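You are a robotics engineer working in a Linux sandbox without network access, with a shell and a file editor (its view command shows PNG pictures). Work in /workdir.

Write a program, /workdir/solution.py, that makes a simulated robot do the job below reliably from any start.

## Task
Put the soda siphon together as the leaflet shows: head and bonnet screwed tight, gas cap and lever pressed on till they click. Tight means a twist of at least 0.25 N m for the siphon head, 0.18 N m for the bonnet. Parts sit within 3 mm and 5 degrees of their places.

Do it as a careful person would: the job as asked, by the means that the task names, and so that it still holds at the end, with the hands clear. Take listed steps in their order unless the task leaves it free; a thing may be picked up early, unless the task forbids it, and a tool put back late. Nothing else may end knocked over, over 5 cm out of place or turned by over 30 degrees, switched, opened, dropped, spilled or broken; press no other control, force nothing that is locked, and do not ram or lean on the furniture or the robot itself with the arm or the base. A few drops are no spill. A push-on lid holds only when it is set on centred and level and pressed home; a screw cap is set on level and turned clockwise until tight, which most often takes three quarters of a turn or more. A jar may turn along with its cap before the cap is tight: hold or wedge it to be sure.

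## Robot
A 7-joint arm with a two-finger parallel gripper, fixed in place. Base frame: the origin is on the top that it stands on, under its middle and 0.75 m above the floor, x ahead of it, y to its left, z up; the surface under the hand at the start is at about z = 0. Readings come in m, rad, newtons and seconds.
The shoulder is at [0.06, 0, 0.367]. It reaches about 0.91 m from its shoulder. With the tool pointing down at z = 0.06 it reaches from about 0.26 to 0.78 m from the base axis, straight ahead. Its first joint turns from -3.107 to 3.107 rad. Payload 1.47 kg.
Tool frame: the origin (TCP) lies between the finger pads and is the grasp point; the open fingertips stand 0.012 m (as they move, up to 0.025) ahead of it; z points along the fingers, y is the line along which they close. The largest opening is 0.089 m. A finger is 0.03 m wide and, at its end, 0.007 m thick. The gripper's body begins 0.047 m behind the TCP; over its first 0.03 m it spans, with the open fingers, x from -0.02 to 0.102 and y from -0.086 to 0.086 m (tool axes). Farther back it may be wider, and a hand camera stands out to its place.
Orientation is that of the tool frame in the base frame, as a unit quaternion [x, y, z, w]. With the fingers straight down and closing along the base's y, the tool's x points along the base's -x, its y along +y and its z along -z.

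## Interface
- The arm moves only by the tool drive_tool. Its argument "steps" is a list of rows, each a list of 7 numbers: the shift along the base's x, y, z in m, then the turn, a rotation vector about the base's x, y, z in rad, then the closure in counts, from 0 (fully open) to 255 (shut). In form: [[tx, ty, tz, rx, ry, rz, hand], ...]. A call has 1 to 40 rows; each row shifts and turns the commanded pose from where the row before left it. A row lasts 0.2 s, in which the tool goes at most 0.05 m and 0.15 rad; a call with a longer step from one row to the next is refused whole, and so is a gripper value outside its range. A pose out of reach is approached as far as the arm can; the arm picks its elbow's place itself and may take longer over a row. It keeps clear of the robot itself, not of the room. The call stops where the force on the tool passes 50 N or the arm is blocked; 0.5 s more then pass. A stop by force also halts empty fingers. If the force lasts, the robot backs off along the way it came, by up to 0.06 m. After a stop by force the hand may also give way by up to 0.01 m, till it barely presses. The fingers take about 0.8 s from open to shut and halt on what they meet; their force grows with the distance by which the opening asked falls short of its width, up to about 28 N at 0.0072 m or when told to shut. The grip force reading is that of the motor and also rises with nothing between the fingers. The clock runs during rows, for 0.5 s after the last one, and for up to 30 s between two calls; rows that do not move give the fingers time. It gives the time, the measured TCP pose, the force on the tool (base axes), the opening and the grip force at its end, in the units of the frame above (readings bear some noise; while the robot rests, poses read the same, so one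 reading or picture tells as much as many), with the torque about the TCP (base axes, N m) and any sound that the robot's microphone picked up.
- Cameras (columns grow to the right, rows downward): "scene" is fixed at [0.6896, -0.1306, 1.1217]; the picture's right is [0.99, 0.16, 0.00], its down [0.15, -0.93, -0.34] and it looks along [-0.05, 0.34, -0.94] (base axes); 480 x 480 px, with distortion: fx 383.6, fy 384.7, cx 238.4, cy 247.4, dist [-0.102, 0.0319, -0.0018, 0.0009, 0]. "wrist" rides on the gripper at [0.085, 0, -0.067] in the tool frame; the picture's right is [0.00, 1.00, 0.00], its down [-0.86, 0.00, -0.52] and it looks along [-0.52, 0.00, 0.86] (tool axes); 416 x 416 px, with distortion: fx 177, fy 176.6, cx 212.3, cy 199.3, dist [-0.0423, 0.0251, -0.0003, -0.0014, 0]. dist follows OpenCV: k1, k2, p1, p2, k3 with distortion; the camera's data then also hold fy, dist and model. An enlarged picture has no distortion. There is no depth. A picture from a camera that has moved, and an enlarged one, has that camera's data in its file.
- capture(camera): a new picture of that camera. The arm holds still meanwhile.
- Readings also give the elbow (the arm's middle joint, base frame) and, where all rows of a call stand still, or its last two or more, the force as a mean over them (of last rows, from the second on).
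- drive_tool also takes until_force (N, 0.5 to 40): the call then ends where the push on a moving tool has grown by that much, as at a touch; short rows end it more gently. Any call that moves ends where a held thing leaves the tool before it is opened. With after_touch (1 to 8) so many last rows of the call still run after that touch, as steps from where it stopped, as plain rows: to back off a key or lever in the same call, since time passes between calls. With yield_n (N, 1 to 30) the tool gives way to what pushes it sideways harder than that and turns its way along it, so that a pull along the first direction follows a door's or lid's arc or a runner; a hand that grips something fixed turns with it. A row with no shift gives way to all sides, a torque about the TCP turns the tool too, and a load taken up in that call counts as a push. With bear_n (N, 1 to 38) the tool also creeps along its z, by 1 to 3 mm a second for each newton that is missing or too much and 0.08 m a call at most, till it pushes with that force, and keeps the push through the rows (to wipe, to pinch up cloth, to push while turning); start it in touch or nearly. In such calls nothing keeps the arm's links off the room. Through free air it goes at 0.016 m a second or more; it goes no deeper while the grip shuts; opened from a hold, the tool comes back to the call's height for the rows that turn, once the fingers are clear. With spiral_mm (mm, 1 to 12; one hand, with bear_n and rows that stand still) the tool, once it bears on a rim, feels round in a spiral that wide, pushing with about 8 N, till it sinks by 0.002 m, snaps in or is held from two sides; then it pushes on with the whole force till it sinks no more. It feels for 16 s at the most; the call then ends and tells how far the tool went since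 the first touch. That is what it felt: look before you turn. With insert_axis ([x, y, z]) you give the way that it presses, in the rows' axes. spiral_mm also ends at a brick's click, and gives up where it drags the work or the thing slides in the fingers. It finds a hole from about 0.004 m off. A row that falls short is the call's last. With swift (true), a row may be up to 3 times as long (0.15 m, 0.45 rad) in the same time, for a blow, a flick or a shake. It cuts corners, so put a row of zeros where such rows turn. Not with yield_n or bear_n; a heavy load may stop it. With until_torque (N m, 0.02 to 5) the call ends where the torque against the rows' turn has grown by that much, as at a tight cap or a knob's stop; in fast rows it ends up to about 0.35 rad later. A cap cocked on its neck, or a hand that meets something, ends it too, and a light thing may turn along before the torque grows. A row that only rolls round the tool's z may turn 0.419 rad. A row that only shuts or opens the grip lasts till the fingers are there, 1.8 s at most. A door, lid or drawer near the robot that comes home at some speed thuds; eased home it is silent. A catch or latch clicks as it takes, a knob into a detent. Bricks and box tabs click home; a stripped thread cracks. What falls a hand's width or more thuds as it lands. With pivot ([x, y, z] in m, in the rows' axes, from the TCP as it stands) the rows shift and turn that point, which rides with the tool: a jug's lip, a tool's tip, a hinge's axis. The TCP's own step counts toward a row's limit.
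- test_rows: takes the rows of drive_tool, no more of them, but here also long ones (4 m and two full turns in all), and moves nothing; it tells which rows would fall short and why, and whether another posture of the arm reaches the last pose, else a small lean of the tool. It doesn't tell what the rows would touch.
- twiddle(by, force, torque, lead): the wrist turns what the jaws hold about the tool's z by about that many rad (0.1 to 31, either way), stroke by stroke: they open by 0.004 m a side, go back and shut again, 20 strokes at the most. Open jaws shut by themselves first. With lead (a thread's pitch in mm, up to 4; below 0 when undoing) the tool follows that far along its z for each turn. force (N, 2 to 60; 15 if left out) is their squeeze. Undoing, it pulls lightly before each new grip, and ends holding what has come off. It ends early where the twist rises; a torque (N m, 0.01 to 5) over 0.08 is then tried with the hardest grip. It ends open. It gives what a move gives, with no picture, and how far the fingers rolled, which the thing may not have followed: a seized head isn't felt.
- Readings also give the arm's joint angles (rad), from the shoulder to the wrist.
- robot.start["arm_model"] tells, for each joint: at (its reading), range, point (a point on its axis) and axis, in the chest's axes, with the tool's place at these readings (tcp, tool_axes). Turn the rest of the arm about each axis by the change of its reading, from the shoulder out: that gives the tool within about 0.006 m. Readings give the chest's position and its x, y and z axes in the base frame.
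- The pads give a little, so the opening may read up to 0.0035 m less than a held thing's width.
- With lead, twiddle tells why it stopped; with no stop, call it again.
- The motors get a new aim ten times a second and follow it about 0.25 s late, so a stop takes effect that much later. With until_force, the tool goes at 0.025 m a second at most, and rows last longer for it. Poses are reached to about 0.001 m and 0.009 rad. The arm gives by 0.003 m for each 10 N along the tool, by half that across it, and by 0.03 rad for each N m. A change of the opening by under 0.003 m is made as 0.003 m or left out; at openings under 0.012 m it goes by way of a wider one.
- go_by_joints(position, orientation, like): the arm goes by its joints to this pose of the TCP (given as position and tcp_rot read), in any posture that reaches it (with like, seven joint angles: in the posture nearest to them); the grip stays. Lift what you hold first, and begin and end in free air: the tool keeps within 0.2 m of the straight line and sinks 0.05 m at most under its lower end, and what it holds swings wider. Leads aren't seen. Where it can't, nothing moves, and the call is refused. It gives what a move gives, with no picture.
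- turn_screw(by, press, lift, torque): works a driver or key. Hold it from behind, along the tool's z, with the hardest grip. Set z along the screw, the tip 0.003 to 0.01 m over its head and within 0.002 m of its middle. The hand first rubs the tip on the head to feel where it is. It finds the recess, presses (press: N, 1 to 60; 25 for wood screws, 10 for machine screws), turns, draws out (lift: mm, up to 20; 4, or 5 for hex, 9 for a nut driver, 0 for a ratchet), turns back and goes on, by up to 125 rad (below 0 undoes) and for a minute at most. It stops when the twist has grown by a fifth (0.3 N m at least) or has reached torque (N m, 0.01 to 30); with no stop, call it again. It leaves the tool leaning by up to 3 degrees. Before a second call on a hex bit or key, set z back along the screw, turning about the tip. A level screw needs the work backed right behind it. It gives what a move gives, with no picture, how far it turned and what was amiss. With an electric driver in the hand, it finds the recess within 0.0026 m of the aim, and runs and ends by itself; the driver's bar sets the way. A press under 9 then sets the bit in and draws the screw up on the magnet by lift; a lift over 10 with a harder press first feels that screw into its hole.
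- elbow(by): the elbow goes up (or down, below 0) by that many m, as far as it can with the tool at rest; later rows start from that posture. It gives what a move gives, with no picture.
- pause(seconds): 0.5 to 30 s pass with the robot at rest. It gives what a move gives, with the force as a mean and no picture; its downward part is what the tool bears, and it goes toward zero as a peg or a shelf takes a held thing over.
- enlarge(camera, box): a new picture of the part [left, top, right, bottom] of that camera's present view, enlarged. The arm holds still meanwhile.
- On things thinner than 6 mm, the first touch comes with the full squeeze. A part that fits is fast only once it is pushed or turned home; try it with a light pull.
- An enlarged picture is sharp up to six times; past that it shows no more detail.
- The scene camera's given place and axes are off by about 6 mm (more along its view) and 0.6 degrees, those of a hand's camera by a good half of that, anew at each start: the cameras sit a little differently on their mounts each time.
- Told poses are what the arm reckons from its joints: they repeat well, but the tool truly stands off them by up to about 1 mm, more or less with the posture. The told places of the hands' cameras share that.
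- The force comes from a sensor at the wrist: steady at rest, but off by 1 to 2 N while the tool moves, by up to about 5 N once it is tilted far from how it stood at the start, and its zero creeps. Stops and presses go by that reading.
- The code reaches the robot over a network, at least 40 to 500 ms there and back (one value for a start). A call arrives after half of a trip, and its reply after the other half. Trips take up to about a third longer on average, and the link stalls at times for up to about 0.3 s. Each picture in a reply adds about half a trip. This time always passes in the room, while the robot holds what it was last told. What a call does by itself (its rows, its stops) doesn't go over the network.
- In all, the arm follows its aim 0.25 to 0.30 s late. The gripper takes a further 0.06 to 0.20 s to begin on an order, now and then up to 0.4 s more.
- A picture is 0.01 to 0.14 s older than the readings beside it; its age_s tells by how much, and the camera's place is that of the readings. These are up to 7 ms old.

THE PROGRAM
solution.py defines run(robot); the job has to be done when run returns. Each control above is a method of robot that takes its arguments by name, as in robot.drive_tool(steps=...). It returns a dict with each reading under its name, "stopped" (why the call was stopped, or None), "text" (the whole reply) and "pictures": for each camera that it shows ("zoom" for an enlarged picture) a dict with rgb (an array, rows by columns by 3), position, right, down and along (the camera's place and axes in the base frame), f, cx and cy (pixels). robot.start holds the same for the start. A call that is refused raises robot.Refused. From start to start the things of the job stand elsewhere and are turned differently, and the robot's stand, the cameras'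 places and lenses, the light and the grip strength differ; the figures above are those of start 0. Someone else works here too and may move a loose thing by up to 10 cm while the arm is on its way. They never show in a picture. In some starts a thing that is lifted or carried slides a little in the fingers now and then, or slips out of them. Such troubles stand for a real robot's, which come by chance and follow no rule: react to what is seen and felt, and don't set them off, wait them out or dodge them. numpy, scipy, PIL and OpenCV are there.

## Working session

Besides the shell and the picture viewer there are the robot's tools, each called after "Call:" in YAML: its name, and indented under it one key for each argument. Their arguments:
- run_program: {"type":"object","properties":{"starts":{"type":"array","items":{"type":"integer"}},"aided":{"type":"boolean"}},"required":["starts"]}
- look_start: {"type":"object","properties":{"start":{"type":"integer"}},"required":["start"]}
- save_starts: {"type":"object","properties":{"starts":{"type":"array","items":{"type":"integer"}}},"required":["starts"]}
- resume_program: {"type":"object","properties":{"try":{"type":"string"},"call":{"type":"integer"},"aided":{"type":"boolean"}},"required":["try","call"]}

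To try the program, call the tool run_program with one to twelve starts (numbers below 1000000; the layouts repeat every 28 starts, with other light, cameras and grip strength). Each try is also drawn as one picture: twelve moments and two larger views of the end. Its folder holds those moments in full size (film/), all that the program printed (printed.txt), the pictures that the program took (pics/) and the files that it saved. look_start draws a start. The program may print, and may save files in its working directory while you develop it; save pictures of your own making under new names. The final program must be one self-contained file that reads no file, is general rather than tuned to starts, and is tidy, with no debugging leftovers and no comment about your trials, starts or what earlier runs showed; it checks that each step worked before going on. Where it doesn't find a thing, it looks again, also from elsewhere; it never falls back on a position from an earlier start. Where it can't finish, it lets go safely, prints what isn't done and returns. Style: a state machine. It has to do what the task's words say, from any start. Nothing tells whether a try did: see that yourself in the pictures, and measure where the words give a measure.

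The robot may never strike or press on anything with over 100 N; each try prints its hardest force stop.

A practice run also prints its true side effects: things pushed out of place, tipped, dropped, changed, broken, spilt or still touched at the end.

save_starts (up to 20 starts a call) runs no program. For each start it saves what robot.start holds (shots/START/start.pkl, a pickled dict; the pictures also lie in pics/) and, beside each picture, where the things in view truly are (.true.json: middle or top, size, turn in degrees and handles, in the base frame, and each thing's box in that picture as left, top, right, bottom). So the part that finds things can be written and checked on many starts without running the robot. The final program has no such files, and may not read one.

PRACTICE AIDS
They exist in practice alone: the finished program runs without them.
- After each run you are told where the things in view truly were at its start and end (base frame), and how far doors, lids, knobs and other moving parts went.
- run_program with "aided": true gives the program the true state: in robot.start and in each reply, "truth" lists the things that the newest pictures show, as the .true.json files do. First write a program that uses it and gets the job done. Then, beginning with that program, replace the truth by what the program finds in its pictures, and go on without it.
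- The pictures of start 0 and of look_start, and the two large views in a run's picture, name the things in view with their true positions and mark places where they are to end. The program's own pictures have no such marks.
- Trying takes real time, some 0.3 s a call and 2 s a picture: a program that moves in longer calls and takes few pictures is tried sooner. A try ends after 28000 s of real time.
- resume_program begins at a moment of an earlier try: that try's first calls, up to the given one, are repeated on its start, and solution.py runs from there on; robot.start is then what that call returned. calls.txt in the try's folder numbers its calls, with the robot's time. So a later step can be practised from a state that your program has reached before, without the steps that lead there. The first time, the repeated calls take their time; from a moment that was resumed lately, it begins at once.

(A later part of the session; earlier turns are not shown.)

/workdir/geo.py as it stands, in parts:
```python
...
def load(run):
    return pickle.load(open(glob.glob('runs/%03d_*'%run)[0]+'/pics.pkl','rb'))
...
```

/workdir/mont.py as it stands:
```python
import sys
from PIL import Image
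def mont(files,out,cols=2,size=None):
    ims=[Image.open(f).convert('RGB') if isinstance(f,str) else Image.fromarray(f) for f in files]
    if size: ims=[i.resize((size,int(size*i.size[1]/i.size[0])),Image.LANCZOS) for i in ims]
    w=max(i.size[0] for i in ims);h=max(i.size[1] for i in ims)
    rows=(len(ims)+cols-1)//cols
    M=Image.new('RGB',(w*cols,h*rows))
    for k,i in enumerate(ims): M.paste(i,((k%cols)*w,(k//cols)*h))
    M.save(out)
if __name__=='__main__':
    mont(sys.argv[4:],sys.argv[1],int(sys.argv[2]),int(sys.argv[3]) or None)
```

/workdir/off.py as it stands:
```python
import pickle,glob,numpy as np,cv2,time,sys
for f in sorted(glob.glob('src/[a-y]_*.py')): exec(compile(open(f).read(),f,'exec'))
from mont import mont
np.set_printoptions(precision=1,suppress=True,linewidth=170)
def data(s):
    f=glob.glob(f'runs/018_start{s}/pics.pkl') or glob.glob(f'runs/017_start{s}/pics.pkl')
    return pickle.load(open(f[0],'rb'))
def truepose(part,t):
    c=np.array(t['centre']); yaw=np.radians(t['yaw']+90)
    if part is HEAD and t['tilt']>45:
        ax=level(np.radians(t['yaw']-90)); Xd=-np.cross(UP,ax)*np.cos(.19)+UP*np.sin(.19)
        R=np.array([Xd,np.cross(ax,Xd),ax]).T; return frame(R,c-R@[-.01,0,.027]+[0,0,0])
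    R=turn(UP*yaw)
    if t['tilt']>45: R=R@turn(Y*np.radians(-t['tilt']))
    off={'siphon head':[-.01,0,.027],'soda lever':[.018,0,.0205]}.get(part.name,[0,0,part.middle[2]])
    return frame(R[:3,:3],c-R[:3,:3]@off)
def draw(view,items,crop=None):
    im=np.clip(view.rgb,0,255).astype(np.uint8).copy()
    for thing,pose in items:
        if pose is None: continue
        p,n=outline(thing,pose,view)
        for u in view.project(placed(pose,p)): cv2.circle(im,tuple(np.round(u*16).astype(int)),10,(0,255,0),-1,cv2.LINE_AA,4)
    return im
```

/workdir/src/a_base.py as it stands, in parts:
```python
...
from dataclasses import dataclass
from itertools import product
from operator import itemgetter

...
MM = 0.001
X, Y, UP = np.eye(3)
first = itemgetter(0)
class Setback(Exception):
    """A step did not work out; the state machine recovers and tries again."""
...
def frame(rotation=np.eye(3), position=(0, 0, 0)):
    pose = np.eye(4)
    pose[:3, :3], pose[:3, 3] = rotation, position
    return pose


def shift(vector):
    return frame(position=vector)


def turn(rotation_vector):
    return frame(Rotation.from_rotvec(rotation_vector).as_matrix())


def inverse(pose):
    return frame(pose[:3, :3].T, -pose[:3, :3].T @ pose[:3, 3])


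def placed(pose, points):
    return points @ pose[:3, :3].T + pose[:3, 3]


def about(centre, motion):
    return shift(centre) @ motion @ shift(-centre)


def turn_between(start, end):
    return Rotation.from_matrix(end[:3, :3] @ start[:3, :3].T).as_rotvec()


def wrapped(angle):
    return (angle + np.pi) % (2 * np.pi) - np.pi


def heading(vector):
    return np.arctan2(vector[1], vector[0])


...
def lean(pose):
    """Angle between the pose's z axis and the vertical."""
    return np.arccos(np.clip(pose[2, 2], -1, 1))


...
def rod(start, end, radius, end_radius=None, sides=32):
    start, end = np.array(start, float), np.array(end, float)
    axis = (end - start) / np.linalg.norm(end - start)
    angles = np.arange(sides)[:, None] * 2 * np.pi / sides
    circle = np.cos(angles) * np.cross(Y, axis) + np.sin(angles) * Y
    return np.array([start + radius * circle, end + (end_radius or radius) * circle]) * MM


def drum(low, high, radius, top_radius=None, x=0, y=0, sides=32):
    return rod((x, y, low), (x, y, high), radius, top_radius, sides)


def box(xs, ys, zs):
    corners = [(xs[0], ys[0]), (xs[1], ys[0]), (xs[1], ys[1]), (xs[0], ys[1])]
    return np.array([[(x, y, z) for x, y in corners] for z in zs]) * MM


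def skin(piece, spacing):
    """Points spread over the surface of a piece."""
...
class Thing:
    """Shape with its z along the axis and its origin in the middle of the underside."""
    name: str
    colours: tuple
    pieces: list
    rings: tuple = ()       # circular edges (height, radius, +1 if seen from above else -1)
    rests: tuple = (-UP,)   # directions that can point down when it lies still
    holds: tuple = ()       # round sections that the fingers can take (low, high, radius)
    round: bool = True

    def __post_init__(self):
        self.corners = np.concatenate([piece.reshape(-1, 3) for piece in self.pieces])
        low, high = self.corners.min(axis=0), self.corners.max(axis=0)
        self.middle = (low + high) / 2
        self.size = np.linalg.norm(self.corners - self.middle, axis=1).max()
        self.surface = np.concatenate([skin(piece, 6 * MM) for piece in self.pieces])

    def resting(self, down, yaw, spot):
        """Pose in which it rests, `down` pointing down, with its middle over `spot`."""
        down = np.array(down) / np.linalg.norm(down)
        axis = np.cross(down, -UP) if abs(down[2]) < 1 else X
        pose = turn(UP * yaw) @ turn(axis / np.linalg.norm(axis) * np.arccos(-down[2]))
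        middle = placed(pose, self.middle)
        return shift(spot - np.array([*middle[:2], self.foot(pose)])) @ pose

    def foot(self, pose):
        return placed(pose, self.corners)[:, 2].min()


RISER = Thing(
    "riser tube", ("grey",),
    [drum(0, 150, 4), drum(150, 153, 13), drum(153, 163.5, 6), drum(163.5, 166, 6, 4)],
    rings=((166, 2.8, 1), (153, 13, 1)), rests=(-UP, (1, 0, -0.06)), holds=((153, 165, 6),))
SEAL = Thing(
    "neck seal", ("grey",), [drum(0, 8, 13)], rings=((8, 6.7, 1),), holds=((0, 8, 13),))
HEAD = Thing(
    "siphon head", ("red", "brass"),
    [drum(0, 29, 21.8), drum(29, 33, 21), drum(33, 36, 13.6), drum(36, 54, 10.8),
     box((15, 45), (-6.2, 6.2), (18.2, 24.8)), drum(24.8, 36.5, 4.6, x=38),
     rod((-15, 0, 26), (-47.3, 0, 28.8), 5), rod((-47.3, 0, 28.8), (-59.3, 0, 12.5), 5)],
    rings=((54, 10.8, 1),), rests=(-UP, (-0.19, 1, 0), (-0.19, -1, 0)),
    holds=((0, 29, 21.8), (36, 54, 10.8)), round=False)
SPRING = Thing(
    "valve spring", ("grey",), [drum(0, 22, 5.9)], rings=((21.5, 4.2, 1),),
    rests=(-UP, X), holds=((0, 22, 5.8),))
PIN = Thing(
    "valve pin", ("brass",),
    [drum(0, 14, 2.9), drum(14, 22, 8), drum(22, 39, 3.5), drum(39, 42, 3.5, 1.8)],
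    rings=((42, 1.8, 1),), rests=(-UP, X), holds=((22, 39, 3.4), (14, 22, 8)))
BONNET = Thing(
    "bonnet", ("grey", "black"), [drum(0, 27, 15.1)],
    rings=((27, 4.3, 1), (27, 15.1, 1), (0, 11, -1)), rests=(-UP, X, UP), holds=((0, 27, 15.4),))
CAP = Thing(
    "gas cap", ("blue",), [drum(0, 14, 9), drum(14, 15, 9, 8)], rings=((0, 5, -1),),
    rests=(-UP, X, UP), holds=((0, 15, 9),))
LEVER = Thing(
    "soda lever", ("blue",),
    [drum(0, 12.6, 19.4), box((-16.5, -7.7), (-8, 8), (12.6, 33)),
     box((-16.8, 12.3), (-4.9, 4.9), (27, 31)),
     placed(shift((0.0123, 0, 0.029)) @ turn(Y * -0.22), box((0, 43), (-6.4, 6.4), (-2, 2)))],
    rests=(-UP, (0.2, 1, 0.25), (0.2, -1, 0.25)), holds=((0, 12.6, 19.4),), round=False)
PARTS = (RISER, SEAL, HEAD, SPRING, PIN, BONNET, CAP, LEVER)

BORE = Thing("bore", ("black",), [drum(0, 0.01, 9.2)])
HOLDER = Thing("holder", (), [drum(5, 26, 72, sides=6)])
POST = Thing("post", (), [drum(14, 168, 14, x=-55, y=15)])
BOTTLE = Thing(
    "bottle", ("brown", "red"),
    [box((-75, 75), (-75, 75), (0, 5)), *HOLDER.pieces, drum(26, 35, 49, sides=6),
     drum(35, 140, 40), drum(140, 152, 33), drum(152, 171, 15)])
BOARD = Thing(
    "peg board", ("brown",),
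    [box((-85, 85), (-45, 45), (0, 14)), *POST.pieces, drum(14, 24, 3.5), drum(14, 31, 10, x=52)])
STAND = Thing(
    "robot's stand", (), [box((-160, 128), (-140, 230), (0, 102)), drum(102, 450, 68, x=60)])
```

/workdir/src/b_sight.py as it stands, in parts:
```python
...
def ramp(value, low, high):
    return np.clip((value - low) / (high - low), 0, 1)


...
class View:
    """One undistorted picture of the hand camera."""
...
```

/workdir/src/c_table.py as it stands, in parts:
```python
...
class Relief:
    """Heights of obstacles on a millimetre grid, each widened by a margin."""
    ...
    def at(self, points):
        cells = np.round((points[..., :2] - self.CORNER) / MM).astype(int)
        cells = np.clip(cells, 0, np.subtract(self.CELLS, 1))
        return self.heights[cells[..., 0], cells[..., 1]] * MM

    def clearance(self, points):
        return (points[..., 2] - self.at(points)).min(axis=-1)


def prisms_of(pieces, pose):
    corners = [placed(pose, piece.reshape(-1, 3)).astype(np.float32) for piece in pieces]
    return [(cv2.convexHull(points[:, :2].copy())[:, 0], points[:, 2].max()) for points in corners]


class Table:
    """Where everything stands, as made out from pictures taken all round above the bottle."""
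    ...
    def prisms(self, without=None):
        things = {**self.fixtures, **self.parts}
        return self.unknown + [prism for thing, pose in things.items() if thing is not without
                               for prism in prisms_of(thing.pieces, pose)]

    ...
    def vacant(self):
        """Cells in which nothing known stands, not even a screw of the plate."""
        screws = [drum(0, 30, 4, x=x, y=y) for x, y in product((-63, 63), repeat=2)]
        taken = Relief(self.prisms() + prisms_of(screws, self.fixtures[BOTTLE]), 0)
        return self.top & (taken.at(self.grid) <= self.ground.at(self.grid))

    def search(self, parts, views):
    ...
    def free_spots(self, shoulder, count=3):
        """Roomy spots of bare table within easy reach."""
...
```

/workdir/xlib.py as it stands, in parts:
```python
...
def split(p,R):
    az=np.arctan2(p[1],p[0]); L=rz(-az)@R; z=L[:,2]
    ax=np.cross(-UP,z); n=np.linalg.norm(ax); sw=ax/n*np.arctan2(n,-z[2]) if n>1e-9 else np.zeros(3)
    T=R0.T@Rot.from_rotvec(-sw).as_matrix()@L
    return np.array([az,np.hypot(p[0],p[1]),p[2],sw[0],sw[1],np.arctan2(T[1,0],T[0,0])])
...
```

View /workdir/v/a.png

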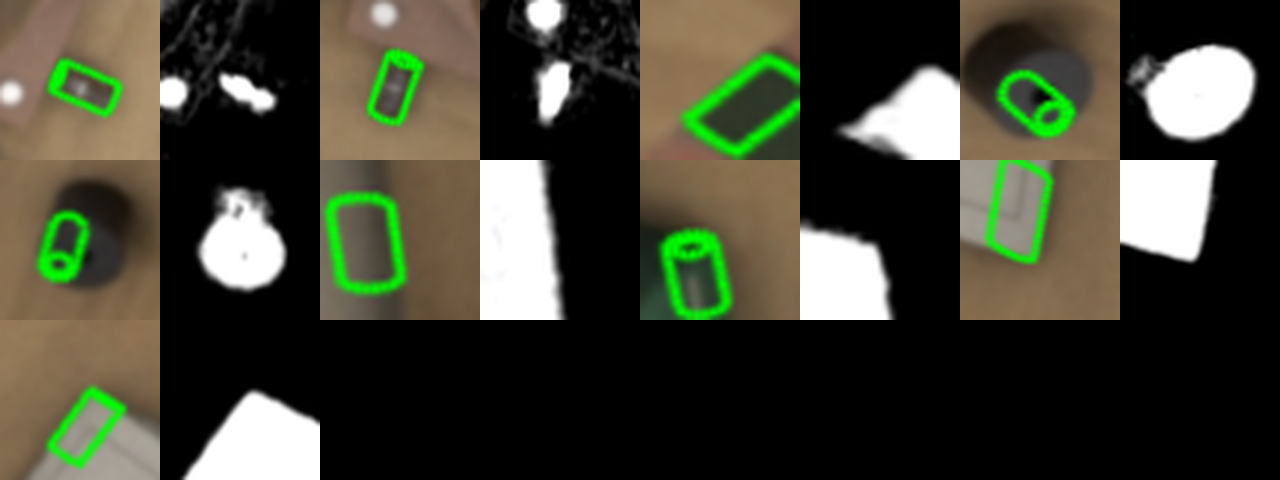

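```bash
cd /workdir && python3 - <<'EOF'
s=open('src/c_table.py').read()
s=s.replace('''        return self.top & (taken.at(self.grid) <= self.ground.at(self.grid))
''','''        inland = cv2.distanceTransform(self.top.astype(np.uint8), cv2.DIST_L2, 5) * self.CELL > 0.02
        return (inland & (Relief(self.unknown, 0.015).at(self.grid) == 0)
                & (taken.at(self.grid) <= self.ground.at(self.grid)))
''')
open('src/c_table.py','w').write(s)
s=open('src/a_base.py').read()
s=s.replace("from itertools import product\n","from enum import Enum, auto\nfrom functools import lru_cache\nfrom itertools import product\n")
s=s.replace('''    round: bool = True
''','''    grip: float = 0.0       # height of the fingertips in a straight grip from above
    squeeze: float = 8.0    # by how much less than its width the fingers are asked to open
    round: bool = True
''')
s=s.replace("skin(piece, 6 * MM)","skin(piece, 4 * MM)")
a=s.index('RISER = Thing'); b=s.index('BORE = Thing')
s=s[:a]+'''RISER = Thing(
    "riser tube", ("grey",),
    [drum(0, 150, 4), drum(150, 153, 13), drum(153, 163.5, 6), drum(163.5, 166, 6, 4)],
    rings=((166, 2.8, 1), (153, 13, 1)), rests=((1, 0, -0.06),),
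    holds=((153, 164, 6), (95, 150, 4)), grip=155)
SEAL = Thing(
    "neck seal", ("grey", "black"), [drum(0, 8, 13)], rings=((8, 6.7, 1),),
    holds=((0, 8, 13),), grip=1.8, squeeze=2.2)
HEAD = Thing(
    "siphon head", ("red", "brass"),
    [drum(0, 29, 21.8), drum(29, 33, 21), drum(33, 36, 13.6), drum(36, 54, 10.8),
     box((15, 45), (-6.2, 6.2), (18.2, 24.8)), drum(24.8, 36.5, 4.6, x=38),
     rod((-15, 0, 26), (-47.3, 0, 28.8), 5), rod((-47.3, 0, 28.8), (-59.3, 0, 12.5), 5)],
    rings=((54, 10.8, 1),), rests=(-UP, (-0.19, 1, 0), (-0.19, -1, 0)),
    holds=((0, 29, 21.8), (36, 54, 10.8)), grip=12, round=False)
SPRING = Thing(
    "valve spring", ("grey",), [drum(0, 22, 5.9)], rings=((21.5, 4.2, 1),), rests=(-UP, X),
    holds=((0, 22, 5.8),), grip=14, squeeze=2.6)
PIN = Thing(
    "valve pin", ("brass",),
    [drum(0, 14, 2.9), drum(14, 22, 8), drum(22, 39, 3.5), drum(39, 42, 3.5, 1.8)],
    rings=((42, 1.8, 1),), rests=(-UP, X), holds=((22, 39, 3.4), (14, 22, 8)), grip=25)
BONNET = Thing(
    "bonnet", ("grey", "black"), [drum(0, 27, 15.1)],
    rings=((27, 4.3, 1), (27, 15.1, 1), (0, 11, -1)), rests=(-UP, X, UP),
    holds=((0, 27, 15.4),), grip=9)
CAP = Thing(
    "gas cap", ("blue",), [drum(0, 14, 9), drum(14, 15, 9, 8)], rings=((0, 5, -1),),
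    rests=(-UP, X, UP), holds=((0, 15, 9),), grip=5)
LEVER = Thing(
    "soda lever", ("blue",),
    [drum(0, 12.6, 19.4), box((-16.5, -7.7), (-8, 8), (12.6, 33)),
     box((-16.8, 12.3), (-4.9, 4.9), (27, 31)),
     placed(shift((0.0123, 0, 0.029)) @ turn(Y * -0.22), box((0, 43), (-6.4, 6.4), (-2, 2)))],
    rests=(-UP, (0.2, 1, 0.25), (0.2, -1, 0.25)), holds=((0, 12.6, 19.4),), grip=2.5, round=False)
PARTS = (RISER, SEAL, HEAD, SPRING, PIN, BONNET, CAP, LEVER)

'''+s[b:]
s=s.replace('''def placed(pose, points):
    return points @ pose[:3, :3].T + pose[:3, 3]
''','''def placed(pose, points):
    return points @ pose[:3, :3].T + pose[:3, 3]


def raised(pose, height):
    return shift(UP * height) @ pose
''')
open('src/a_base.py','w').write(s)
EOF
cat > src/d_arm.py <<'EOF'


# ----------------------------------------------------------------------------- the arm

WIDEST = 0.0888
HEADROOM = 0.025        # kept under the hand and its load on the way


def fingertip(opening):
    """How far the fingertips stand ahead of the tool's origin."""
    return np.interp(opening, (0, 0.02, 0.03, 0.05, 0.07, WIDEST),
                     (0.0246, 0.0256, 0.0252, 0.0232, 0.0189, 0.0126))


@lru_cache(maxsize=None)
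class Hand:
    """The room that the hand takes, in the tool frame, between two openings in millimetres."""

    def __init__(self, narrow, wide):
        short, long = np.sort(fingertip(np.array([narrow, wide]) * MM)) / MM
        near, far = narrow / 2, wide / 2
        fingers = [box(xs, side * np.array(ys), zs) for side in (1, -1) for xs, ys, zs in (
            ((-16, 16), (near, far + 7.5), (short - 39, long)),
            ((-8.5, 8.5), (near, far + 13), (short - 39, long - 8)),
            ((-14, 14), (near, far + 16), (short - 52, long - 39)))]
        span = min(far + 51, 87)
        body = [box((-14, 14), (-far - 28, far + 28), (short - 62, long - 50)),
                box((-14, 14), (-span, span), (short - 85, long - 62)),
                box((-25, 25), (-52, 52), (-80, -47)), box((-32, 32), (-52, 52), (-120, -80)),
                box((-38, 38), (-52, 52), (-190, -120)), box((-56, -32), (-30, 30), (-120, -82)),
                box((32, 85), (-14, 14), (-125, -92)), box((75, 110), (-22, 22), (-100, -66))]
        self.boxes = np.array(fingers + body).reshape(-1, 8, 3)
        self.fingers = np.concatenate([skin(piece, 3 * MM) for piece in fingers])
        self.body = np.concatenate([skin(piece, 0.012) for piece in body])
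        self.whole = np.concatenate([self.fingers[::4], self.body])
        self.tips = np.concatenate([piece[1] for piece in fingers])
        self.knobs = np.concatenate([piece[1] for piece in body])

    def contains(self, points):
        low, high = self.boxes.min(axis=1) - MM, self.boxes.max(axis=1) + MM
        return ((points[:, None] > low) & (points[:, None] < high)).all(axis=2).any()


class Space:
    """Tells whether the hand and the arm stay clear of a set of obstacles."""

    def __init__(self, prisms):
        self.tight, self.roomy, self.body, self.way, self.links = (
            Relief(prisms, margin * MM) for margin in (1.5, 5, 8, 15, 60))

    def admits(self, tool, hand):
        return (self.tight.clearance(placed(tool, hand.fingers)) > 1.2 * MM
                and self.body.clearance(placed(tool, hand.body)) > 6 * MM)

    def headroom(self, tool, points):
        return self.way.clearance(placed(tool, points))

    def hover(self, tool, points):
        """The lowest pose straight above `tool` from which it is safe to travel."""
        return raised(tool, max(0, HEADROOM + 2 * MM - self.headroom(tool, points)))


class Chain:
    """The arm's kinematics."""
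    NIMBLE = np.array([1, 1, 0.15, 1, 1, 1, 1])     # sparing the third joint keeps the elbow up

    def __init__(self, start):
        model, chest = start["arm_model"], np.array(start["chest position"])
        self.rest, self.limits = np.array(model["at"]), np.array(model["range"]) + (0.08, -0.08)
        self.points = np.array(model["point"]) + chest
        self.axes = np.array(model["axis"]) / np.linalg.norm(model["axis"], axis=1)[:, None]
        self.tool = frame(Rotation.from_matrix(np.transpose(model["tool_axes"])).as_matrix(),
                          model["tcp"] + chest)
        self.shoulder = self.points[1]

    def forward(self, joints):
        """The tool's pose, and a point on each joint's axis and its direction."""
        rotations = Rotation.from_rotvec(self.axes * (joints - self.rest)[:, None]).as_matrix()
        link, points, axes = np.eye(4), np.empty((7, 3)), np.empty((7, 3))
        for i, (rotation, point) in enumerate(zip(rotations, self.points)):
            points[i], axes[i] = placed(link, point), link[:3, :3] @ self.axes[i]
            link = link @ frame(rotation, point - rotation @ point)
        return link @ self.tool, points, axes

    def solve(self, tool, joints=None):
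        """Joint angles that reach the pose, or None."""
        if joints is None:
            azimuth = heading(placed(tool, -0.25 * UP) - self.shoulder)
            twist = wrapped(azimuth + np.pi / 2 - heading(-tool[:3, 1]))
            joints = np.array([azimuth, 0.2, 0, 1.6, 0, 1.0, twist])
        for _ in range(40):
            joints = np.clip(joints, *self.limits.T)
            pose, points, axes = self.forward(joints)
            miss = np.r_[tool[:3, 3] - pose[:3, 3], 0.3 * turn_between(pose, tool)]
            if np.linalg.norm(miss) < 0.2 * MM:
                return joints
            slope = np.r_[np.cross(axes, pose[:3, 3] - points).T, 0.3 * axes.T] * self.NIMBLE
            step = self.NIMBLE * (slope.T @ np.linalg.solve(slope @ slope.T + 1e-4 * np.eye(6), miss))
            joints = joints + step * min(1, 0.4 / np.abs(step).max())
        return None

    def clear(self, joints, space):
        """Whether the wrist and the forearm keep off the obstacles."""
        tool, points, axes = self.forward(joints)
        centres = [placed(tool, -0.24 * UP), *(points[4] - axes[4] * back for back in (0, 0.08, 0.16))]
        return space.links.clearance(np.array(centres)) > 0.065

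    def reaches(self, tool, space):
        joints = self.solve(tool)
        return joints is not None and self.clear(joints, space)

    def strain(self, tools):
        """Roughly how far the arm has to stretch for each pose; 1 is its full length."""
        wrists = tools[..., :3, 3] - 0.247 * tools[..., :3, 2] - self.shoulder
        along = (wrists * tools[..., :3, 2]).sum(axis=-1)
        across = np.sqrt(np.maximum((wrists ** 2).sum(axis=-1) - along ** 2, 0))
        return np.hypot(along, across - 0.076) / 0.645


class Arm:
    """Moves the robot and takes its pictures."""

    def __init__(self, robot):
        self.robot, self.state = robot, robot.start
        self.chain, self.eye = Chain(robot.start), Eye()
        self.lens = robot.start["pictures"]["wrist"]
        axes = np.array([self.lens["right"], self.lens["down"], self.lens["along"]]).T
        self.mount = inverse(self.pose) @ frame(axes, self.lens["position"])
        self.asked, self.sounds = WIDEST, ""

    @property
    def pose(self):
        return frame(Rotation.from_quat(self.state["tcp_rot"]).as_matrix(), self.state["position"])

    @property
    def joints(self):
        return np.array(self.state["joint angles"])

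    @property
    def force(self):
        return np.array(self.state["contact_force"])

    @property
    def opening(self):
        return self.state["opening"]

    def bulk(self, load=()):
        """Points on the hand as it is now, and on its load, in the tool frame."""
        opening = round(self.opening / MM)
        return np.concatenate([Hand(opening, opening).whole, np.reshape(load, (-1, 3))])

    def note(self, reply):
        self.state = reply
        self.sounds += str(reply.get("heard", ""))
        return reply["stopped"]

    def drive(self, rows, **options):
        """Runs rows of shifts and turns; tells why they were stopped, if they were."""
        closure = float(np.clip(255 * (1 - self.asked / WIDEST), 0, 255))
        steps = [[*map(float, row), closure] for row in rows]
        for start in range(0, len(steps), 40):
            if self.note(self.robot.drive_tool(steps=steps[start:start + 40], **options)):
                break
        return self.state["stopped"]

    def glide(self, goal, pace=0.04, **options):
        way = np.r_[goal[:3, 3] - self.pose[:3, 3], turn_between(self.pose, goal)]
        count = int(max(np.linalg.norm(way[:3]) / pace, np.linalg.norm(way[3:]) / 0.14)) + 1
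        return self.drive([way / count] * count, **options)

    def go(self, goal, pace=0.04, **options):
        """A straight move that must not meet anything."""
        if self.glide(goal, pace, **options):
            raise Setback(f"a move was cut short ({self.state['stopped']})")

    def lift(self, height, pace=0.04):
        self.go(raised(self.pose, height), pace)

    def roll(self, angle, pace, **options):
        """Turns clockwise, seen from above."""
        count = int(abs(angle) / pace) + 1
        return self.drive([(0, 0, 0, 0, 0, -angle / count)] * count, **options)

    def settle(self, goal, point=np.zeros(3)):
        """Corrects until a point of the tool frame is where the goal pose puts it."""
        for _ in range(5):
            miss = placed(goal, point) - placed(self.pose, point)
            if np.hypot(*miss[:2]) < 0.35 * MM and abs(miss[2]) < 0.8 * MM:
                return
            self.drive([(*np.clip(0.7 * miss, -0.01, 0.01), 0, 0, 0)])

    def jaws(self, opening):
        if opening != self.asked:
            self.asked = opening
            self.drive([np.zeros(6)])

    def travel(self, goal, space, load=()):
        """Goes up, across by the joints and down, no higher than the obstacles demand."""
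        bulk = self.bulk(load)

        def passable(start, end):
            line = np.linspace(start, end, int(np.abs(end - start).max() / 0.07) + 2)
            return all(space.headroom(self.chain.forward(joints)[0], bulk) > HEADROOM - 5 * MM
                       and self.chain.clear(joints, space) for joints in line)

        def levels(pose, seed):
            poses = [raised(space.hover(pose, bulk), lift) for lift in np.arange(0, 0.4, 0.04)]
            solved = [(pose, self.chain.solve(pose, seed)) for pose in poses]
            return [(pose, joints) for pose, joints in solved if joints is not None]

        routes = product(levels(self.pose, self.joints), levels(goal, None))
        for (start, before), (end, after) in sorted(routes, key=lambda r: r[0][0][2, 3] + r[1][0][2, 3]):
            if passable(before, after):
                if start[2, 3] > self.pose[2, 3] + 3 * MM:
                    self.go(start)
                quaternion = Rotation.from_matrix(end[:3, :3]).as_quat()
                if self.note(self.robot.go_by_joints(position=end[:3, 3].tolist(), like=after.tolist(),
                                                     orientation=quaternion.tolist())):
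                    raise Setback(f"a move was cut short ({self.state['stopped']})")
                if end[2, 3] > goal[2, 3] + 3 * MM:
                    self.go(goal)
                return
        raise Setback("there is no clear way for the arm")

    def picture(self, region):
        reply = self.robot.enlarge(camera="wrist", box=[int(edge) for edge in region])
        return View(reply["pictures"]["zoom"], self.eye)

    def close_up(self, point, radius):
        """An enlarged picture of the surroundings of a point."""
        lens, width = self.lens, self.lens["rgb"].shape[1]
        local = placed(inverse(self.pose @ self.mount), point)
        matrix = np.array([[lens["f"], 0, lens["cx"]], [0, lens["fy"], lens["cy"]], [0, 0, 1]])
        pixel = cv2.projectPoints(local[None], np.zeros(3), np.zeros(3), matrix,
                                  np.array(lens["dist"]))[0].ravel()
        half = int(np.clip(lens["f"] * radius / local[2], width / 12, width / 2))
        pixel = np.clip(pixel, half, width - half).astype(int)
        return self.picture([*(pixel - half), *(pixel + half)])
EOF
cat > src/e_plan.py <<'EOF'


# ----------------------------------------------------------------------------- planning grips

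GAP = 0.011     # by which the fingers are opened wider than a part, before and after a grip


@dataclass
class Move:
    """A grip (the tool's pose in the part's frame) and the pose to which it takes the part."""
    grip: np.ndarray
    width: float
    goal: np.ndarray
    final: bool


@lru_cache(maxsize=None)
class Grips:
    """The ways to hold a part across one of its round sections, with a cost for each."""

    def __init__(self, part):
        radius = part.holds[0][2]
        straight = shift(UP * (part.grip * MM + fingertip(2 * radius * MM))) @ turn(Y * np.pi)
        rolls = np.array([turn(UP * angle) for angle in np.arange(24) * np.pi / 12])
        entries = [(rolls[::1 if part.round else 12] @ straight, radius, 0, -1)]
        for (low, high, radius), pitch, across, depth in product(
                part.holds, np.radians(range(-165, 181, 15)), range(-21, 22, 3), range(-9, 22, 3)):
            along = np.arange(low + 0.5, high) - (low + high) / 2
            xs, depths = across + along * np.sin(pitch), depth + along * np.cos(pitch)
            on_pad = (np.abs(xs) < 13.5) & (depths > 2.5) & (depths < 35)
            if on_pad.sum() >= 5:
                middle = np.array([across * MM, 0, fingertip(2 * radius * MM) - depth * MM])
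                grip = shift(UP * (low + high) / 2 * MM) @ turn(Y * (np.pi + pitch)) @ shift(-middle)
                cost = (ramp(on_pad.sum(), 13, 0) + 0.3 * abs(xs[on_pad].mean()) / 13
                        + 0.3 * ramp(depths[on_pad].mean(), 7, 3) + 0.005 * depths[on_pad].mean())
                entries.append((rolls @ grip, radius, abs(pitch) + 1e-3, cost))
        self.poses = np.concatenate([entry[0] for entry in entries])
        self.widths, self.pitches, self.costs = np.concatenate(
            [[(2 * radius * MM, pitch, cost)] * len(poses) for poses, radius, pitch, cost in entries]).T


def gripping(width):
    return Hand(round(width / MM), round((width + GAP) / MM))


class Planner:
    """Finds how to take one part to its place, by way of a free spot of the table if need be."""
    STEEPEST = np.radians(92)
    PATIENCE = 300

    def __init__(self, part, table, chain):
        self.part, self.chain, self.grips = part, chain, Grips(part)
        self.space = Space(table.prisms(without=part))
        self.spots = table.free_spots(chain.shoulder)

    def resting_places(self, rests):
        return [self.part.resting(down, yaw, spot) for spot in self.spots for down in rests
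                for yaw in np.arange(12) * np.pi / 6]

    def rough_costs(self, pose, chosen):
        """Cost of some of the grips on the part in this pose; infinite if plainly impossible."""
        tools, costs = pose @ self.grips.poses[chosen], np.full(len(chosen), np.inf)
        tilts, strains = np.arccos(np.clip(-tools[:, 2, 2], -1, 1)), self.chain.strain(tools)
        for width in np.unique(self.grips.widths[chosen]):
            some = np.flatnonzero((self.grips.widths[chosen] == width) & (tilts < self.STEEPEST)
                                  & (strains < 0.99) & (strains > 0.25))
            hand, rotations = gripping(width), tools[some, :3, :3].transpose(0, 2, 1)
            tips, knobs = (points @ rotations + tools[some, None, :3, 3]
                           for points in (hand.tips, hand.knobs))
            clear = (self.space.tight.clearance(tips) > 1.2 * MM) & (self.space.body.clearance(knobs) > 6 * MM)
            cost = (0.4 * tilts[some] ** 2 + 0.5 * (self.space.roomy.clearance(tips) < MM)
                    + 1.5 * ramp(strains[some], 0.92, 1))
            costs[some] = np.where(clear, cost, np.inf)
        return costs

    def room_for(self, pose, grip, width):
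        """Whether the hand can come down on the part in this pose, shut, and leave again."""
        tool, points = pose @ grip, placed(inverse(grip), self.part.surface)
        opened = round((width + GAP) / MM)
        return (self.space.admits(tool, gripping(width))
                and not Hand(round(width / MM) + 4, opened).contains(points)
                and not any(Hand(opened, opened).contains(points - tool[2, :3] * lift)
                            for lift in (0.005, 0.01, 0.02, 0.035)))

    def in_reach(self, pose, grip, width):
        tool = pose @ grip
        bulk = np.concatenate([gripping(width).whole, placed(inverse(grip), self.part.corners)])
        hover = raised(self.space.hover(tool, bulk), 0.03)
        return self.chain.reaches(tool, self.space) and self.chain.reaches(hover, self.space)

    def moves(self, pose, goals, final, steepest=np.pi):
        """Feasible moves from the pose to one of the goals, the cheapest first."""
        chosen = np.flatnonzero(self.grips.pitches <= steepest)
        costs = self.grips.costs[chosen] + self.rough_costs(pose, chosen)
        chosen, costs = chosen[np.isfinite(costs)], costs[np.isfinite(costs)]
        totals = np.array([costs + self.rough_costs(goal, chosen) for goal in goals])
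        takes, reached, patience = {}, {}, self.PATIENCE

        def workable(place, where, index):
            grip, width = self.grips.poses[index], self.grips.widths[index]
            key = where, np.round(grip[:3, :3], 2).tobytes()
            if reached.get(key) is False or not self.room_for(place, grip, width):
                return False
            reached[key] = self.in_reach(place, grip, width)
            return reached[key]

        for option in np.argsort(totals, axis=None)[:np.isfinite(totals).sum()]:
            where, index = option // len(chosen), chosen[option % len(chosen)]
            if index not in takes:
                takes[index] = workable(pose, -1, index)
            if takes[index]:
                if workable(goals[where], where, index):
                    yield Move(self.grips.poses[index], self.grips.widths[index], goals[where], final)
                patience -= 1
                if patience < -5000:
                    return

    def plan(self, pose, goals, steepest, detours=2):
        """The first move on the shortest way from the pose to one of the goals, or None."""
        for move in self.moves(pose, goals, True, steepest):
            return move
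        upright = [down for down in self.part.rests if down[2] == -1]
        for detour, rests in enumerate([upright, self.part.rests][:detours]):
            tried = []
            for move in self.moves(pose, self.resting_places(rests), False) if rests else ():
                if not any(move.goal is other for other in tried):
                    tried.append(move.goal)
                    if self.plan(move.goal, goals, steepest, detour):
                        return move
                    if len(tried) == 20:
                        break
        return None
EOF
cat > t10.py <<'EOF'
from off import *
TH={t.name:t for t in (*PARTS,BOTTLE,BOARD,STAND)}
def table(s):
    d=pickle.load(open(f'v/table{s}.pkl','rb')); tb=Table.__new__(Table); tb.__dict__.update(d)
    tb.parts={TH[k]:v for k,v in d['parts'].items()}; tb.fixtures={TH[k]:v for k,v in d['fixtures'].items()}
    tb.ground=Relief([prisms_of(t.pieces,tb.fixtures[t])[0] for t in (BOTTLE,BOARD)],0); return tb
SE={RISER:(0,21,0,90),SEAL:(0,174,0,0),HEAD:(0,154.8,8,0),SPRING:(0,191,6,90),PIN:(0,199,0,90),BONNET:(0,199,4,0),CAP:(38,181,1,0),LEVER:(0,216,1,0)}
if __name__=='__main__':
  for s in map(int,sys.argv[1:]):
    tb=table(s); ch=Chain(pickle.load(open(f'shots/{s}/start.pkl','rb'))); T=data(s)[-1]['truth']
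    for p in PARTS[1:]:
        tp=truepose(p,T[p.name]); tb.parts[p]=raised(tp,tb.ground.at(tp[:3,3])-p.foot(tp))
    o=f'{s}:'
    base=shift(tb.bore*[1,1,0])@turn(UP*s)
    for p in PARTS:
        x,z,rel,st=SE[p]; seat=base@shift((x*MM,0,z*MM)); pose=tb.parts[p]
        goals=[raised(seat,rel*MM)@turn(UP*a) for a in (np.arange(12)*np.pi/6 if p is not LEVER else [0])]
        t0=time.time(); pl=Planner(p,tb,ch); w=''
        for k in range(4):
            m=pl.plan(pose,goals,np.radians(st))
            if m is None: w+=' FAIL'; break
            tl=lambda P:round(np.degrees(np.pi-lean(P@m.grip)))
            if not(m.final and tl(pose)==0 and k==0): w+=f' {tl(pose)}>{tl(m.goal)}'+('' if m.final else 'L' if lean(m.goal)>.1 else 'S')
            if m.final: break
            pose=m.goal
        if w: o+=f' |{p.name[-4:]}{w} {time.time()-t0:.0f}s'
        tb.parts[p]=seat
    print(o,flush=True)
EOF
cat > t10.sh <<'EOF'
export OMP_NUM_THREADS=1; (python3 t10.py 0 1 2 3 4 5 6 7 8 9 > v/o1 2>&1 &  python3 t10.py 10 11 12 13 14 15 16 17 18 19 > v/o2 2>&1; wait); cat v/o1 v/o2
EOF
time sh t10.sh
```

```text
0: |head 11>11L 18>75S 0>0 5s |nnet 45>45S 0>0 1s | cap FAIL 41s |ever FAIL 0s
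1: |tube FAIL 1s |head 16>75S 0>0 1s
2: |head 18>75S 0>0 1s |nnet 15>15S 0>0 1s | cap FAIL 40s |ever FAIL 1s
3: |head 11>11L 61>30S 0>0 3s | cap FAIL 47s |ever 30>30S 0>0 0s
4: |head 18>75S 0>0 1s | cap FAIL 41s
5: |head 4>4L 60>30S 0>0 3s |ever FAIL 1s
6: |head 18>75S 0>0 1s |nnet 45>45S 0>0 0s
7: |head 24>75S 0>0 1s | cap 60>60S 0>0 0s
8: |tube 15>15 2s |head 61>30S 0>0 1s |nnet 15>15S 0>0 1s
9: |seal FAIL 0s |head 62>30S 0>0 2s | pin 15>15 1s |nnet 30>30S 0>0 0s | cap FAIL 36s |ever 15>15S 0>0 0s
10: |head 16>75S 0>0 1s |nnet 15>15S 0>0 1s | cap FAIL 42s
11: |tube 15>15 1s |seal FAIL 0s |head 61>30S 0>0 1s |ring FAIL 1s | cap FAIL 31s
12: |tube 15>15 0s |head 18>75S 0>0 1s |ring FAIL 1s | cap 0>0S 0>0 0s
13: |head 48>45S 0>0 0s |ring 15>15S 0>0 2s | cap FAIL 40s
14: |tube FAIL 1s |head 24>75S 0>0 1s | pin FAIL 1s | cap FAIL 34s
15: |head 16>16L 60>30S 0>0 3s |ring 15>15S 0>0 4s | cap FAIL 43s
16: |tube 15>15 2s |head 60>30S 0>0 1s
17: |tube 15>15 1s |head 4>4L 18>75S 0>0 5s | cap FAIL 38s |ever 0>0S 0>0 0s
18: |seal FAIL 0s |head 60>30S 0>0 1s |ring FAIL 1s | pin 15>15 2s | cap FAIL 35s
19: |head 18>18L 18>75S 0>0 3s |nnet 15>15S 0>0 1s | cap 30>30S 0>0 0s |ever 0>0S 0>0 0s
real	5m24.422s
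user	9m34.126s
sys	0m3.877s
```

```bash
cd /workdir && sed -i 's/holds=((0, 15, 9),), grip=5)/holds=((0, 15, 9),), grip=7.5)/' src/a_base.py && cat > t11.py <<'EOF'
from t10 import *
def dbg(s,name):
    tb=table(s); ch=Chain(pickle.load(open(f'shots/{s}/start.pkl','rb'))); T=data(s)[-1]['truth']
    for p in PARTS[1:]:
        tp=truepose(p,T[p.name]); tb.parts[p]=raised(tp,tb.ground.at(tp[:3,3])-p.foot(tp))
    base=shift(tb.bore*[1,1,0])@turn(UP*s)
    for p in PARTS:
        x,z,rel,st=SE[p]; seat=base@shift((x*MM,0,z*MM)); pose=tb.parts[p]
        if p.name.endswith(name): break
        tb.parts[p]=seat
    goals=[raised(seat,rel*MM)@turn(UP*a) for a in (np.arange(12)*np.pi/6 if p is not LEVER else [0])]
    pl=Planner(p,tb,ch); G=pl.grips; al=np.arange(len(G.costs)); c=pl.rough_costs(pose,al); ok=np.flatnonzero(np.isfinite(c)); ok=ok[np.argsort((c+G.costs)[ok])]
    room=[i for i in ok[:1500] if pl.room_for(pose,G.poses[i],G.widths[i])]
    reach=[i for i in room[:60] if pl.in_reach(pose,G.poses[i],G.widths[i])]
    st=np.flatnonzero(G.pitches==0); cg=pl.rough_costs(goals[0],st)
    print(s,p.name,pose[:3,3]*1000,'N',len(al),'rough',len(ok),'room',len(room),'reach',len(reach),'pitches',np.unique(np.degrees(G.pitches[room]).round()),'| goal rough',np.isfinite(cg).sum(),'room',sum(pl.room_for(goals[0],G.poses[i],G.widths[i]) for i in st),'reach',sum(pl.in_reach(goals[0],G.poses[i],G.widths[i]) for i in st))
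for a in sys.argv[1:]: dbg(int(a.split(':')[0]),a.split(':')[1])
EOF
python3 t11.py 0:ever 2:ever 5:ever 1:tube 14:tube 9:seal 11:seal 18:seal 11:ring 12:ring 18:ring 14:pin 0:cap
```

```text
0 soda lever [875.9 194.4   0. ] N 39650 rough 4 room 0 reach 0 pitches [] | goal rough 2 room 2 reach 2
2 soda lever [175.1 -63.    0. ] N 39650 rough 46 room 0 reach 0 pitches [] | goal rough 2 room 2 reach 2
5 soda lever [727.  333.4   0. ] N 39650 rough 80 room 25 reach 0 pitches [15. 30. 45. 60.] | goal rough 2 room 2 reach 2
1 riser tube [ 689.8 -370.5   18. ] N 104280 rough 1120 room 130 reach 27 pitches [15. 90.] | goal rough 24 room 24 reach 23
14 riser tube [ 715.9 -374.3   18. ] N 104280 rough 938 room 136 reach 36 pitches [15. 90.] | goal rough 24 room 24 reach 23
9 neck seal [815. 226.   0.] N 35496 rough 0 room 0 reach 0 pitches [] | goal rough 24 room 24 reach 23
11 neck seal [729. 429.   0.] N 35496 rough 0 room 0 reach 0 pitches [] | goal rough 24 room 24 reach 22
18 neck seal [181. -38.   0.] N 35496 rough 0 room 0 reach 0 pitches [] | goal rough 24 room 24 reach 23
11 valve spring [505.5 273.    5.9] N 52344 rough 4 room 0 reach 0 pitches [] | goal rough 24 room 24 reach 22
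12 valve spring [ 606. -208.    0.] N 52344 rough 150 room 0 reach 0 pitches [] | goal rough 24 room 24 reach 23
18 valve spring [427.  31.   5.] N 52344 rough 17 room 0 reach 0 pitches [] | goal rough 24 room 24 reach 23
14 valve pin [ 604.2 -333.3    8. ] N 79608 rough 104 room 62 reach 48 pitches [ 75.  90. 105.] | goal rough 24 room 24 reach 23
0 gas cap [585. 454.   0.] N 42216 rough 1044 room 1008 reach 56 pitches [ 0. 15. 30. 45. 60.] | goal rough 10 room 6 reach 23
```

```bash
cd /workdir && python3 - <<'EOF'
s=open('src/e_plan.py').read()
a=s.index('        for (low, high, radius), pitch, across'); b=s.index('        self.poses = np.concatenate')
s=s[:a]+'''        stoutest = max(hold[2] for hold in part.holds)
        for (low, high, radius), pitch in product(part.holds, np.radians(range(0, 166, 15))):
            sin, cos = np.sin(pitch), np.cos(pitch)
            # The middle of the fingertips' end is at (x, z) in the part's frame. The steps begin
            # where a fingertip's corner just clears the table, for a lying and a standing part.
            for x, z in product(np.arange(1.8 + 16 * abs(cos) - stoutest, 20, 3),
                                np.arange(1.8 + 16 * sin + low - 30 - low % 3, high + 16, 3)):
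                aside, along = np.meshgrid(np.array([-2, 0, 2]) - x, np.arange(low + 0.5, high) - z)
                across, depth = aside * cos - along * sin, aside * sin + along * cos
                on_pad = (np.abs(across) < 15.3) & (depth > 0.7) & (depth < 30)
                if on_pad.sum(axis=0).min() < 2 or on_pad[:, 1].sum() < 4:
                    continue
                cost = (ramp(on_pad.sum() / 3, 14, 0) + 0.02 * abs(across[on_pad].mean())
                        + 0.04 * abs(depth[on_pad].mean() - 8) ** 0.5)
                grip = (shift(np.array([x, 0, z]) * MM) @ turn(Y * (np.pi + pitch))
                        @ shift(-UP * fingertip(2 * radius * MM)))
                for flip in (np.eye(4), turn(UP * np.pi)):
                    entries.append((rolls @ grip @ flip, radius, pitch + 1e-3, cost))
'''+s[b:]
s=s.replace("STEEPEST = np.radians(92)","STEEPEST = np.radians(92)")
open('src/e_plan.py','w').write(s)
s=open('src/d_arm.py').read()
s=s.replace('''            ((-14, 14), (near, far + 16), (short - 52, long - 39)))]''','''            ((-14, 14), (near, far + 16), (short - 52, long - 39)))]''')
s=s.replace('''        body = [box((-14, 14), (-far - 28, far + 28), (short - 62, long - 50)),
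                box((-14, 14), (-span, span), (short - 85, long - 62)),
                box((-25''','''        links = [box((-14, 14), side * np.array([min(near, 12), outer]), zs) for side in (1, -1)
                 for outer, zs in ((far + 28, (short - 62, long - 50)), (span, (short - 85, long - 62)))]
        body = [*links, box((-25''')
open('src/d_arm.py','w').write(s)
EOF
sed -i 's/RISER:(0,21,0,90)/RISER:(0,21,0,91)/; s/SPRING:(0,191,6,90),PIN:(0,199,0,90)/SPRING:(0,191,6,91),PIN:(0,199,0,91)/' t10.py
python3 t11.py 0:ever 2:ever 5:ever 1:tube 14:tube 9:seal 11:seal 18:seal 11:ring 12:ring 18:ring 14:pin 0:cap
```

```text
0 soda lever [875.9 194.4   0. ] N 27410 rough 9 room 3 reach 0 pitches [60.] | goal rough 2 room 2 reach 2
2 soda lever [175.1 -63.    0. ] N 27410 rough 36 room 0 reach 0 pitches [] | goal rough 2 room 2 reach 2
5 soda lever [727.  333.4   0. ] N 27410 rough 120 room 56 reach 0 pitches [15. 30. 45. 60.] | goal rough 2 room 2 reach 2
1 riser tube [ 689.8 -370.5   18. ] N 14088 rough 288 room 42 reach 31 pitches [15. 90.] | goal rough 24 room 24 reach 23
14 riser tube [ 715.9 -374.3   18. ] N 14088 rough 240 room 50 reach 24 pitches [15. 90.] | goal rough 24 room 24 reach 23
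9 neck seal [815. 226.   0.] N 11400 rough 0 room 0 reach 0 pitches [] | goal rough 24 room 24 reach 23
11 neck seal [729. 429.   0.] N 11400 rough 0 room 0 reach 0 pitches [] | goal rough 24 room 24 reach 22
18 neck seal [181. -38.   0.] N 11400 rough 0 room 0 reach 0 pitches [] | goal rough 24 room 24 reach 23
11 valve spring [505.5 273.    5.9] N 4776 rough 31 room 24 reach 24 pitches [30. 45. 60. 75. 90.] | goal rough 24 room 24 reach 22
12 valve spring [ 606. -208.    0.] N 4776 rough 52 room 36 reach 36 pitches [0.] | goal rough 24 room 24 reach 23
18 valve spring [427.  31.   5.] N 4776 rough 2 room 2 reach 2 pitches [30.] | goal rough 24 room 24 reach 23
14 valve pin [ 604.2 -333.3    8. ] N 11160 rough 168 room 100 reach 44 pitches [ 75.  90. 105.] | goal rough 24 room 24 reach 23
0 gas cap [585. 454.   0.] N 8376 rough 338 room 338 reach 56 pitches [ 0. 15.] | goal rough 10 room 6 reach 23
```

```bash
cd /workdir && python3 - <<'EOF'
s=open('src/e_plan.py').read()
s=s.replace('''            # The middle of the fingertips' end is at (x, z) in the part's frame. The steps begin
            # where a fingertip's corner just clears the table, for a lying and a standing part.
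            for x, z in product(np.arange(1.8 + 16 * abs(cos) - stoutest, 20, 3),
                                np.arange(1.8 + 16 * sin + low - 30 - low % 3, high + 16, 3)):
''','''            # The middle of the fingertips' end is at (x, z) in the part's frame. The steps take in
            # the places where a corner just clears the table, for a lying and a standing part.
            for x, z in product((1.8 + 16 * abs(cos) - stoutest) % 3 + np.arange(-21, 16, 3),
                                (1.8 + 16 * sin - low) % 3 + np.arange(low - 18, high + 16, 3)):
''')
open('src/e_plan.py','w').write(s)
EOF
python3 t11.py 0:ever 2:ever 5:ever 1:tube 14:tube 9:seal 11:seal 18:seal 11:ring 12:ring 18:ring 14:pin 0:cap
```

```text
0 soda lever [875.9 194.4   0. ] N 47282 rough 11 room 4 reach 0 pitches [60.] | goal rough 2 room 2 reach 2
2 soda lever [175.1 -63.    0. ] N 47282 rough 141 room 0 reach 0 pitches [] | goal rough 2 room 2 reach 2
5 soda lever [727.  333.4   0. ] N 47282 rough 400 room 158 reach 0 pitches [15. 30. 45. 60.] | goal rough 2 room 2 reach 2
1 riser tube [ 689.8 -370.5   18. ] N 169080 rough 2062 room 474 reach 47 pitches [15. 30. 45. 60. 75. 90.] | goal rough 24 room 24 reach 23
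14 riser tube [ 715.9 -374.3   18. ] N 169080 rough 1722 room 556 reach 55 pitches [15. 30. 45. 60. 75. 90.] | goal rough 24 room 24 reach 23
9 neck seal [815. 226.   0.] N 39192 rough 23 room 17 reach 14 pitches [30. 45. 60.] | goal rough 24 room 24 reach 23
11 neck seal [729. 429.   0.] N 39192 rough 10 room 6 reach 6 pitches [30. 45. 60.] | goal rough 24 room 24 reach 22
18 neck seal [181. -38.   0.] N 39192 rough 23 room 21 reach 6 pitches [30. 45. 60.] | goal rough 24 room 24 reach 23
11 valve spring [505.5 273.    5.9] N 66744 rough 31 room 24 reach 24 pitches [30. 45. 60. 75. 90.] | goal rough 24 room 24 reach 22
12 valve spring [ 606. -208.    0.] N 66744 rough 654 room 386 reach 60 pitches [ 0. 15. 30. 45.] | goal rough 24 room 24 reach 23
18 valve spring [427.  31.   5.] N 66744 rough 49 room 2 reach 2 pitches [30.] | goal rough 24 room 24 reach 23
14 valve pin [ 604.2 -333.3    8. ] N 94440 rough 168 room 100 reach 44 pitches [ 75.  90. 105.] | goal rough 24 room 24 reach 23
0 gas cap [585. 454.   0.] N 53112 rough 2140 room 1417 reach 56 pitches [ 0. 15. 30. 45. 60.] | goal rough 10 room 6 reach 23
```

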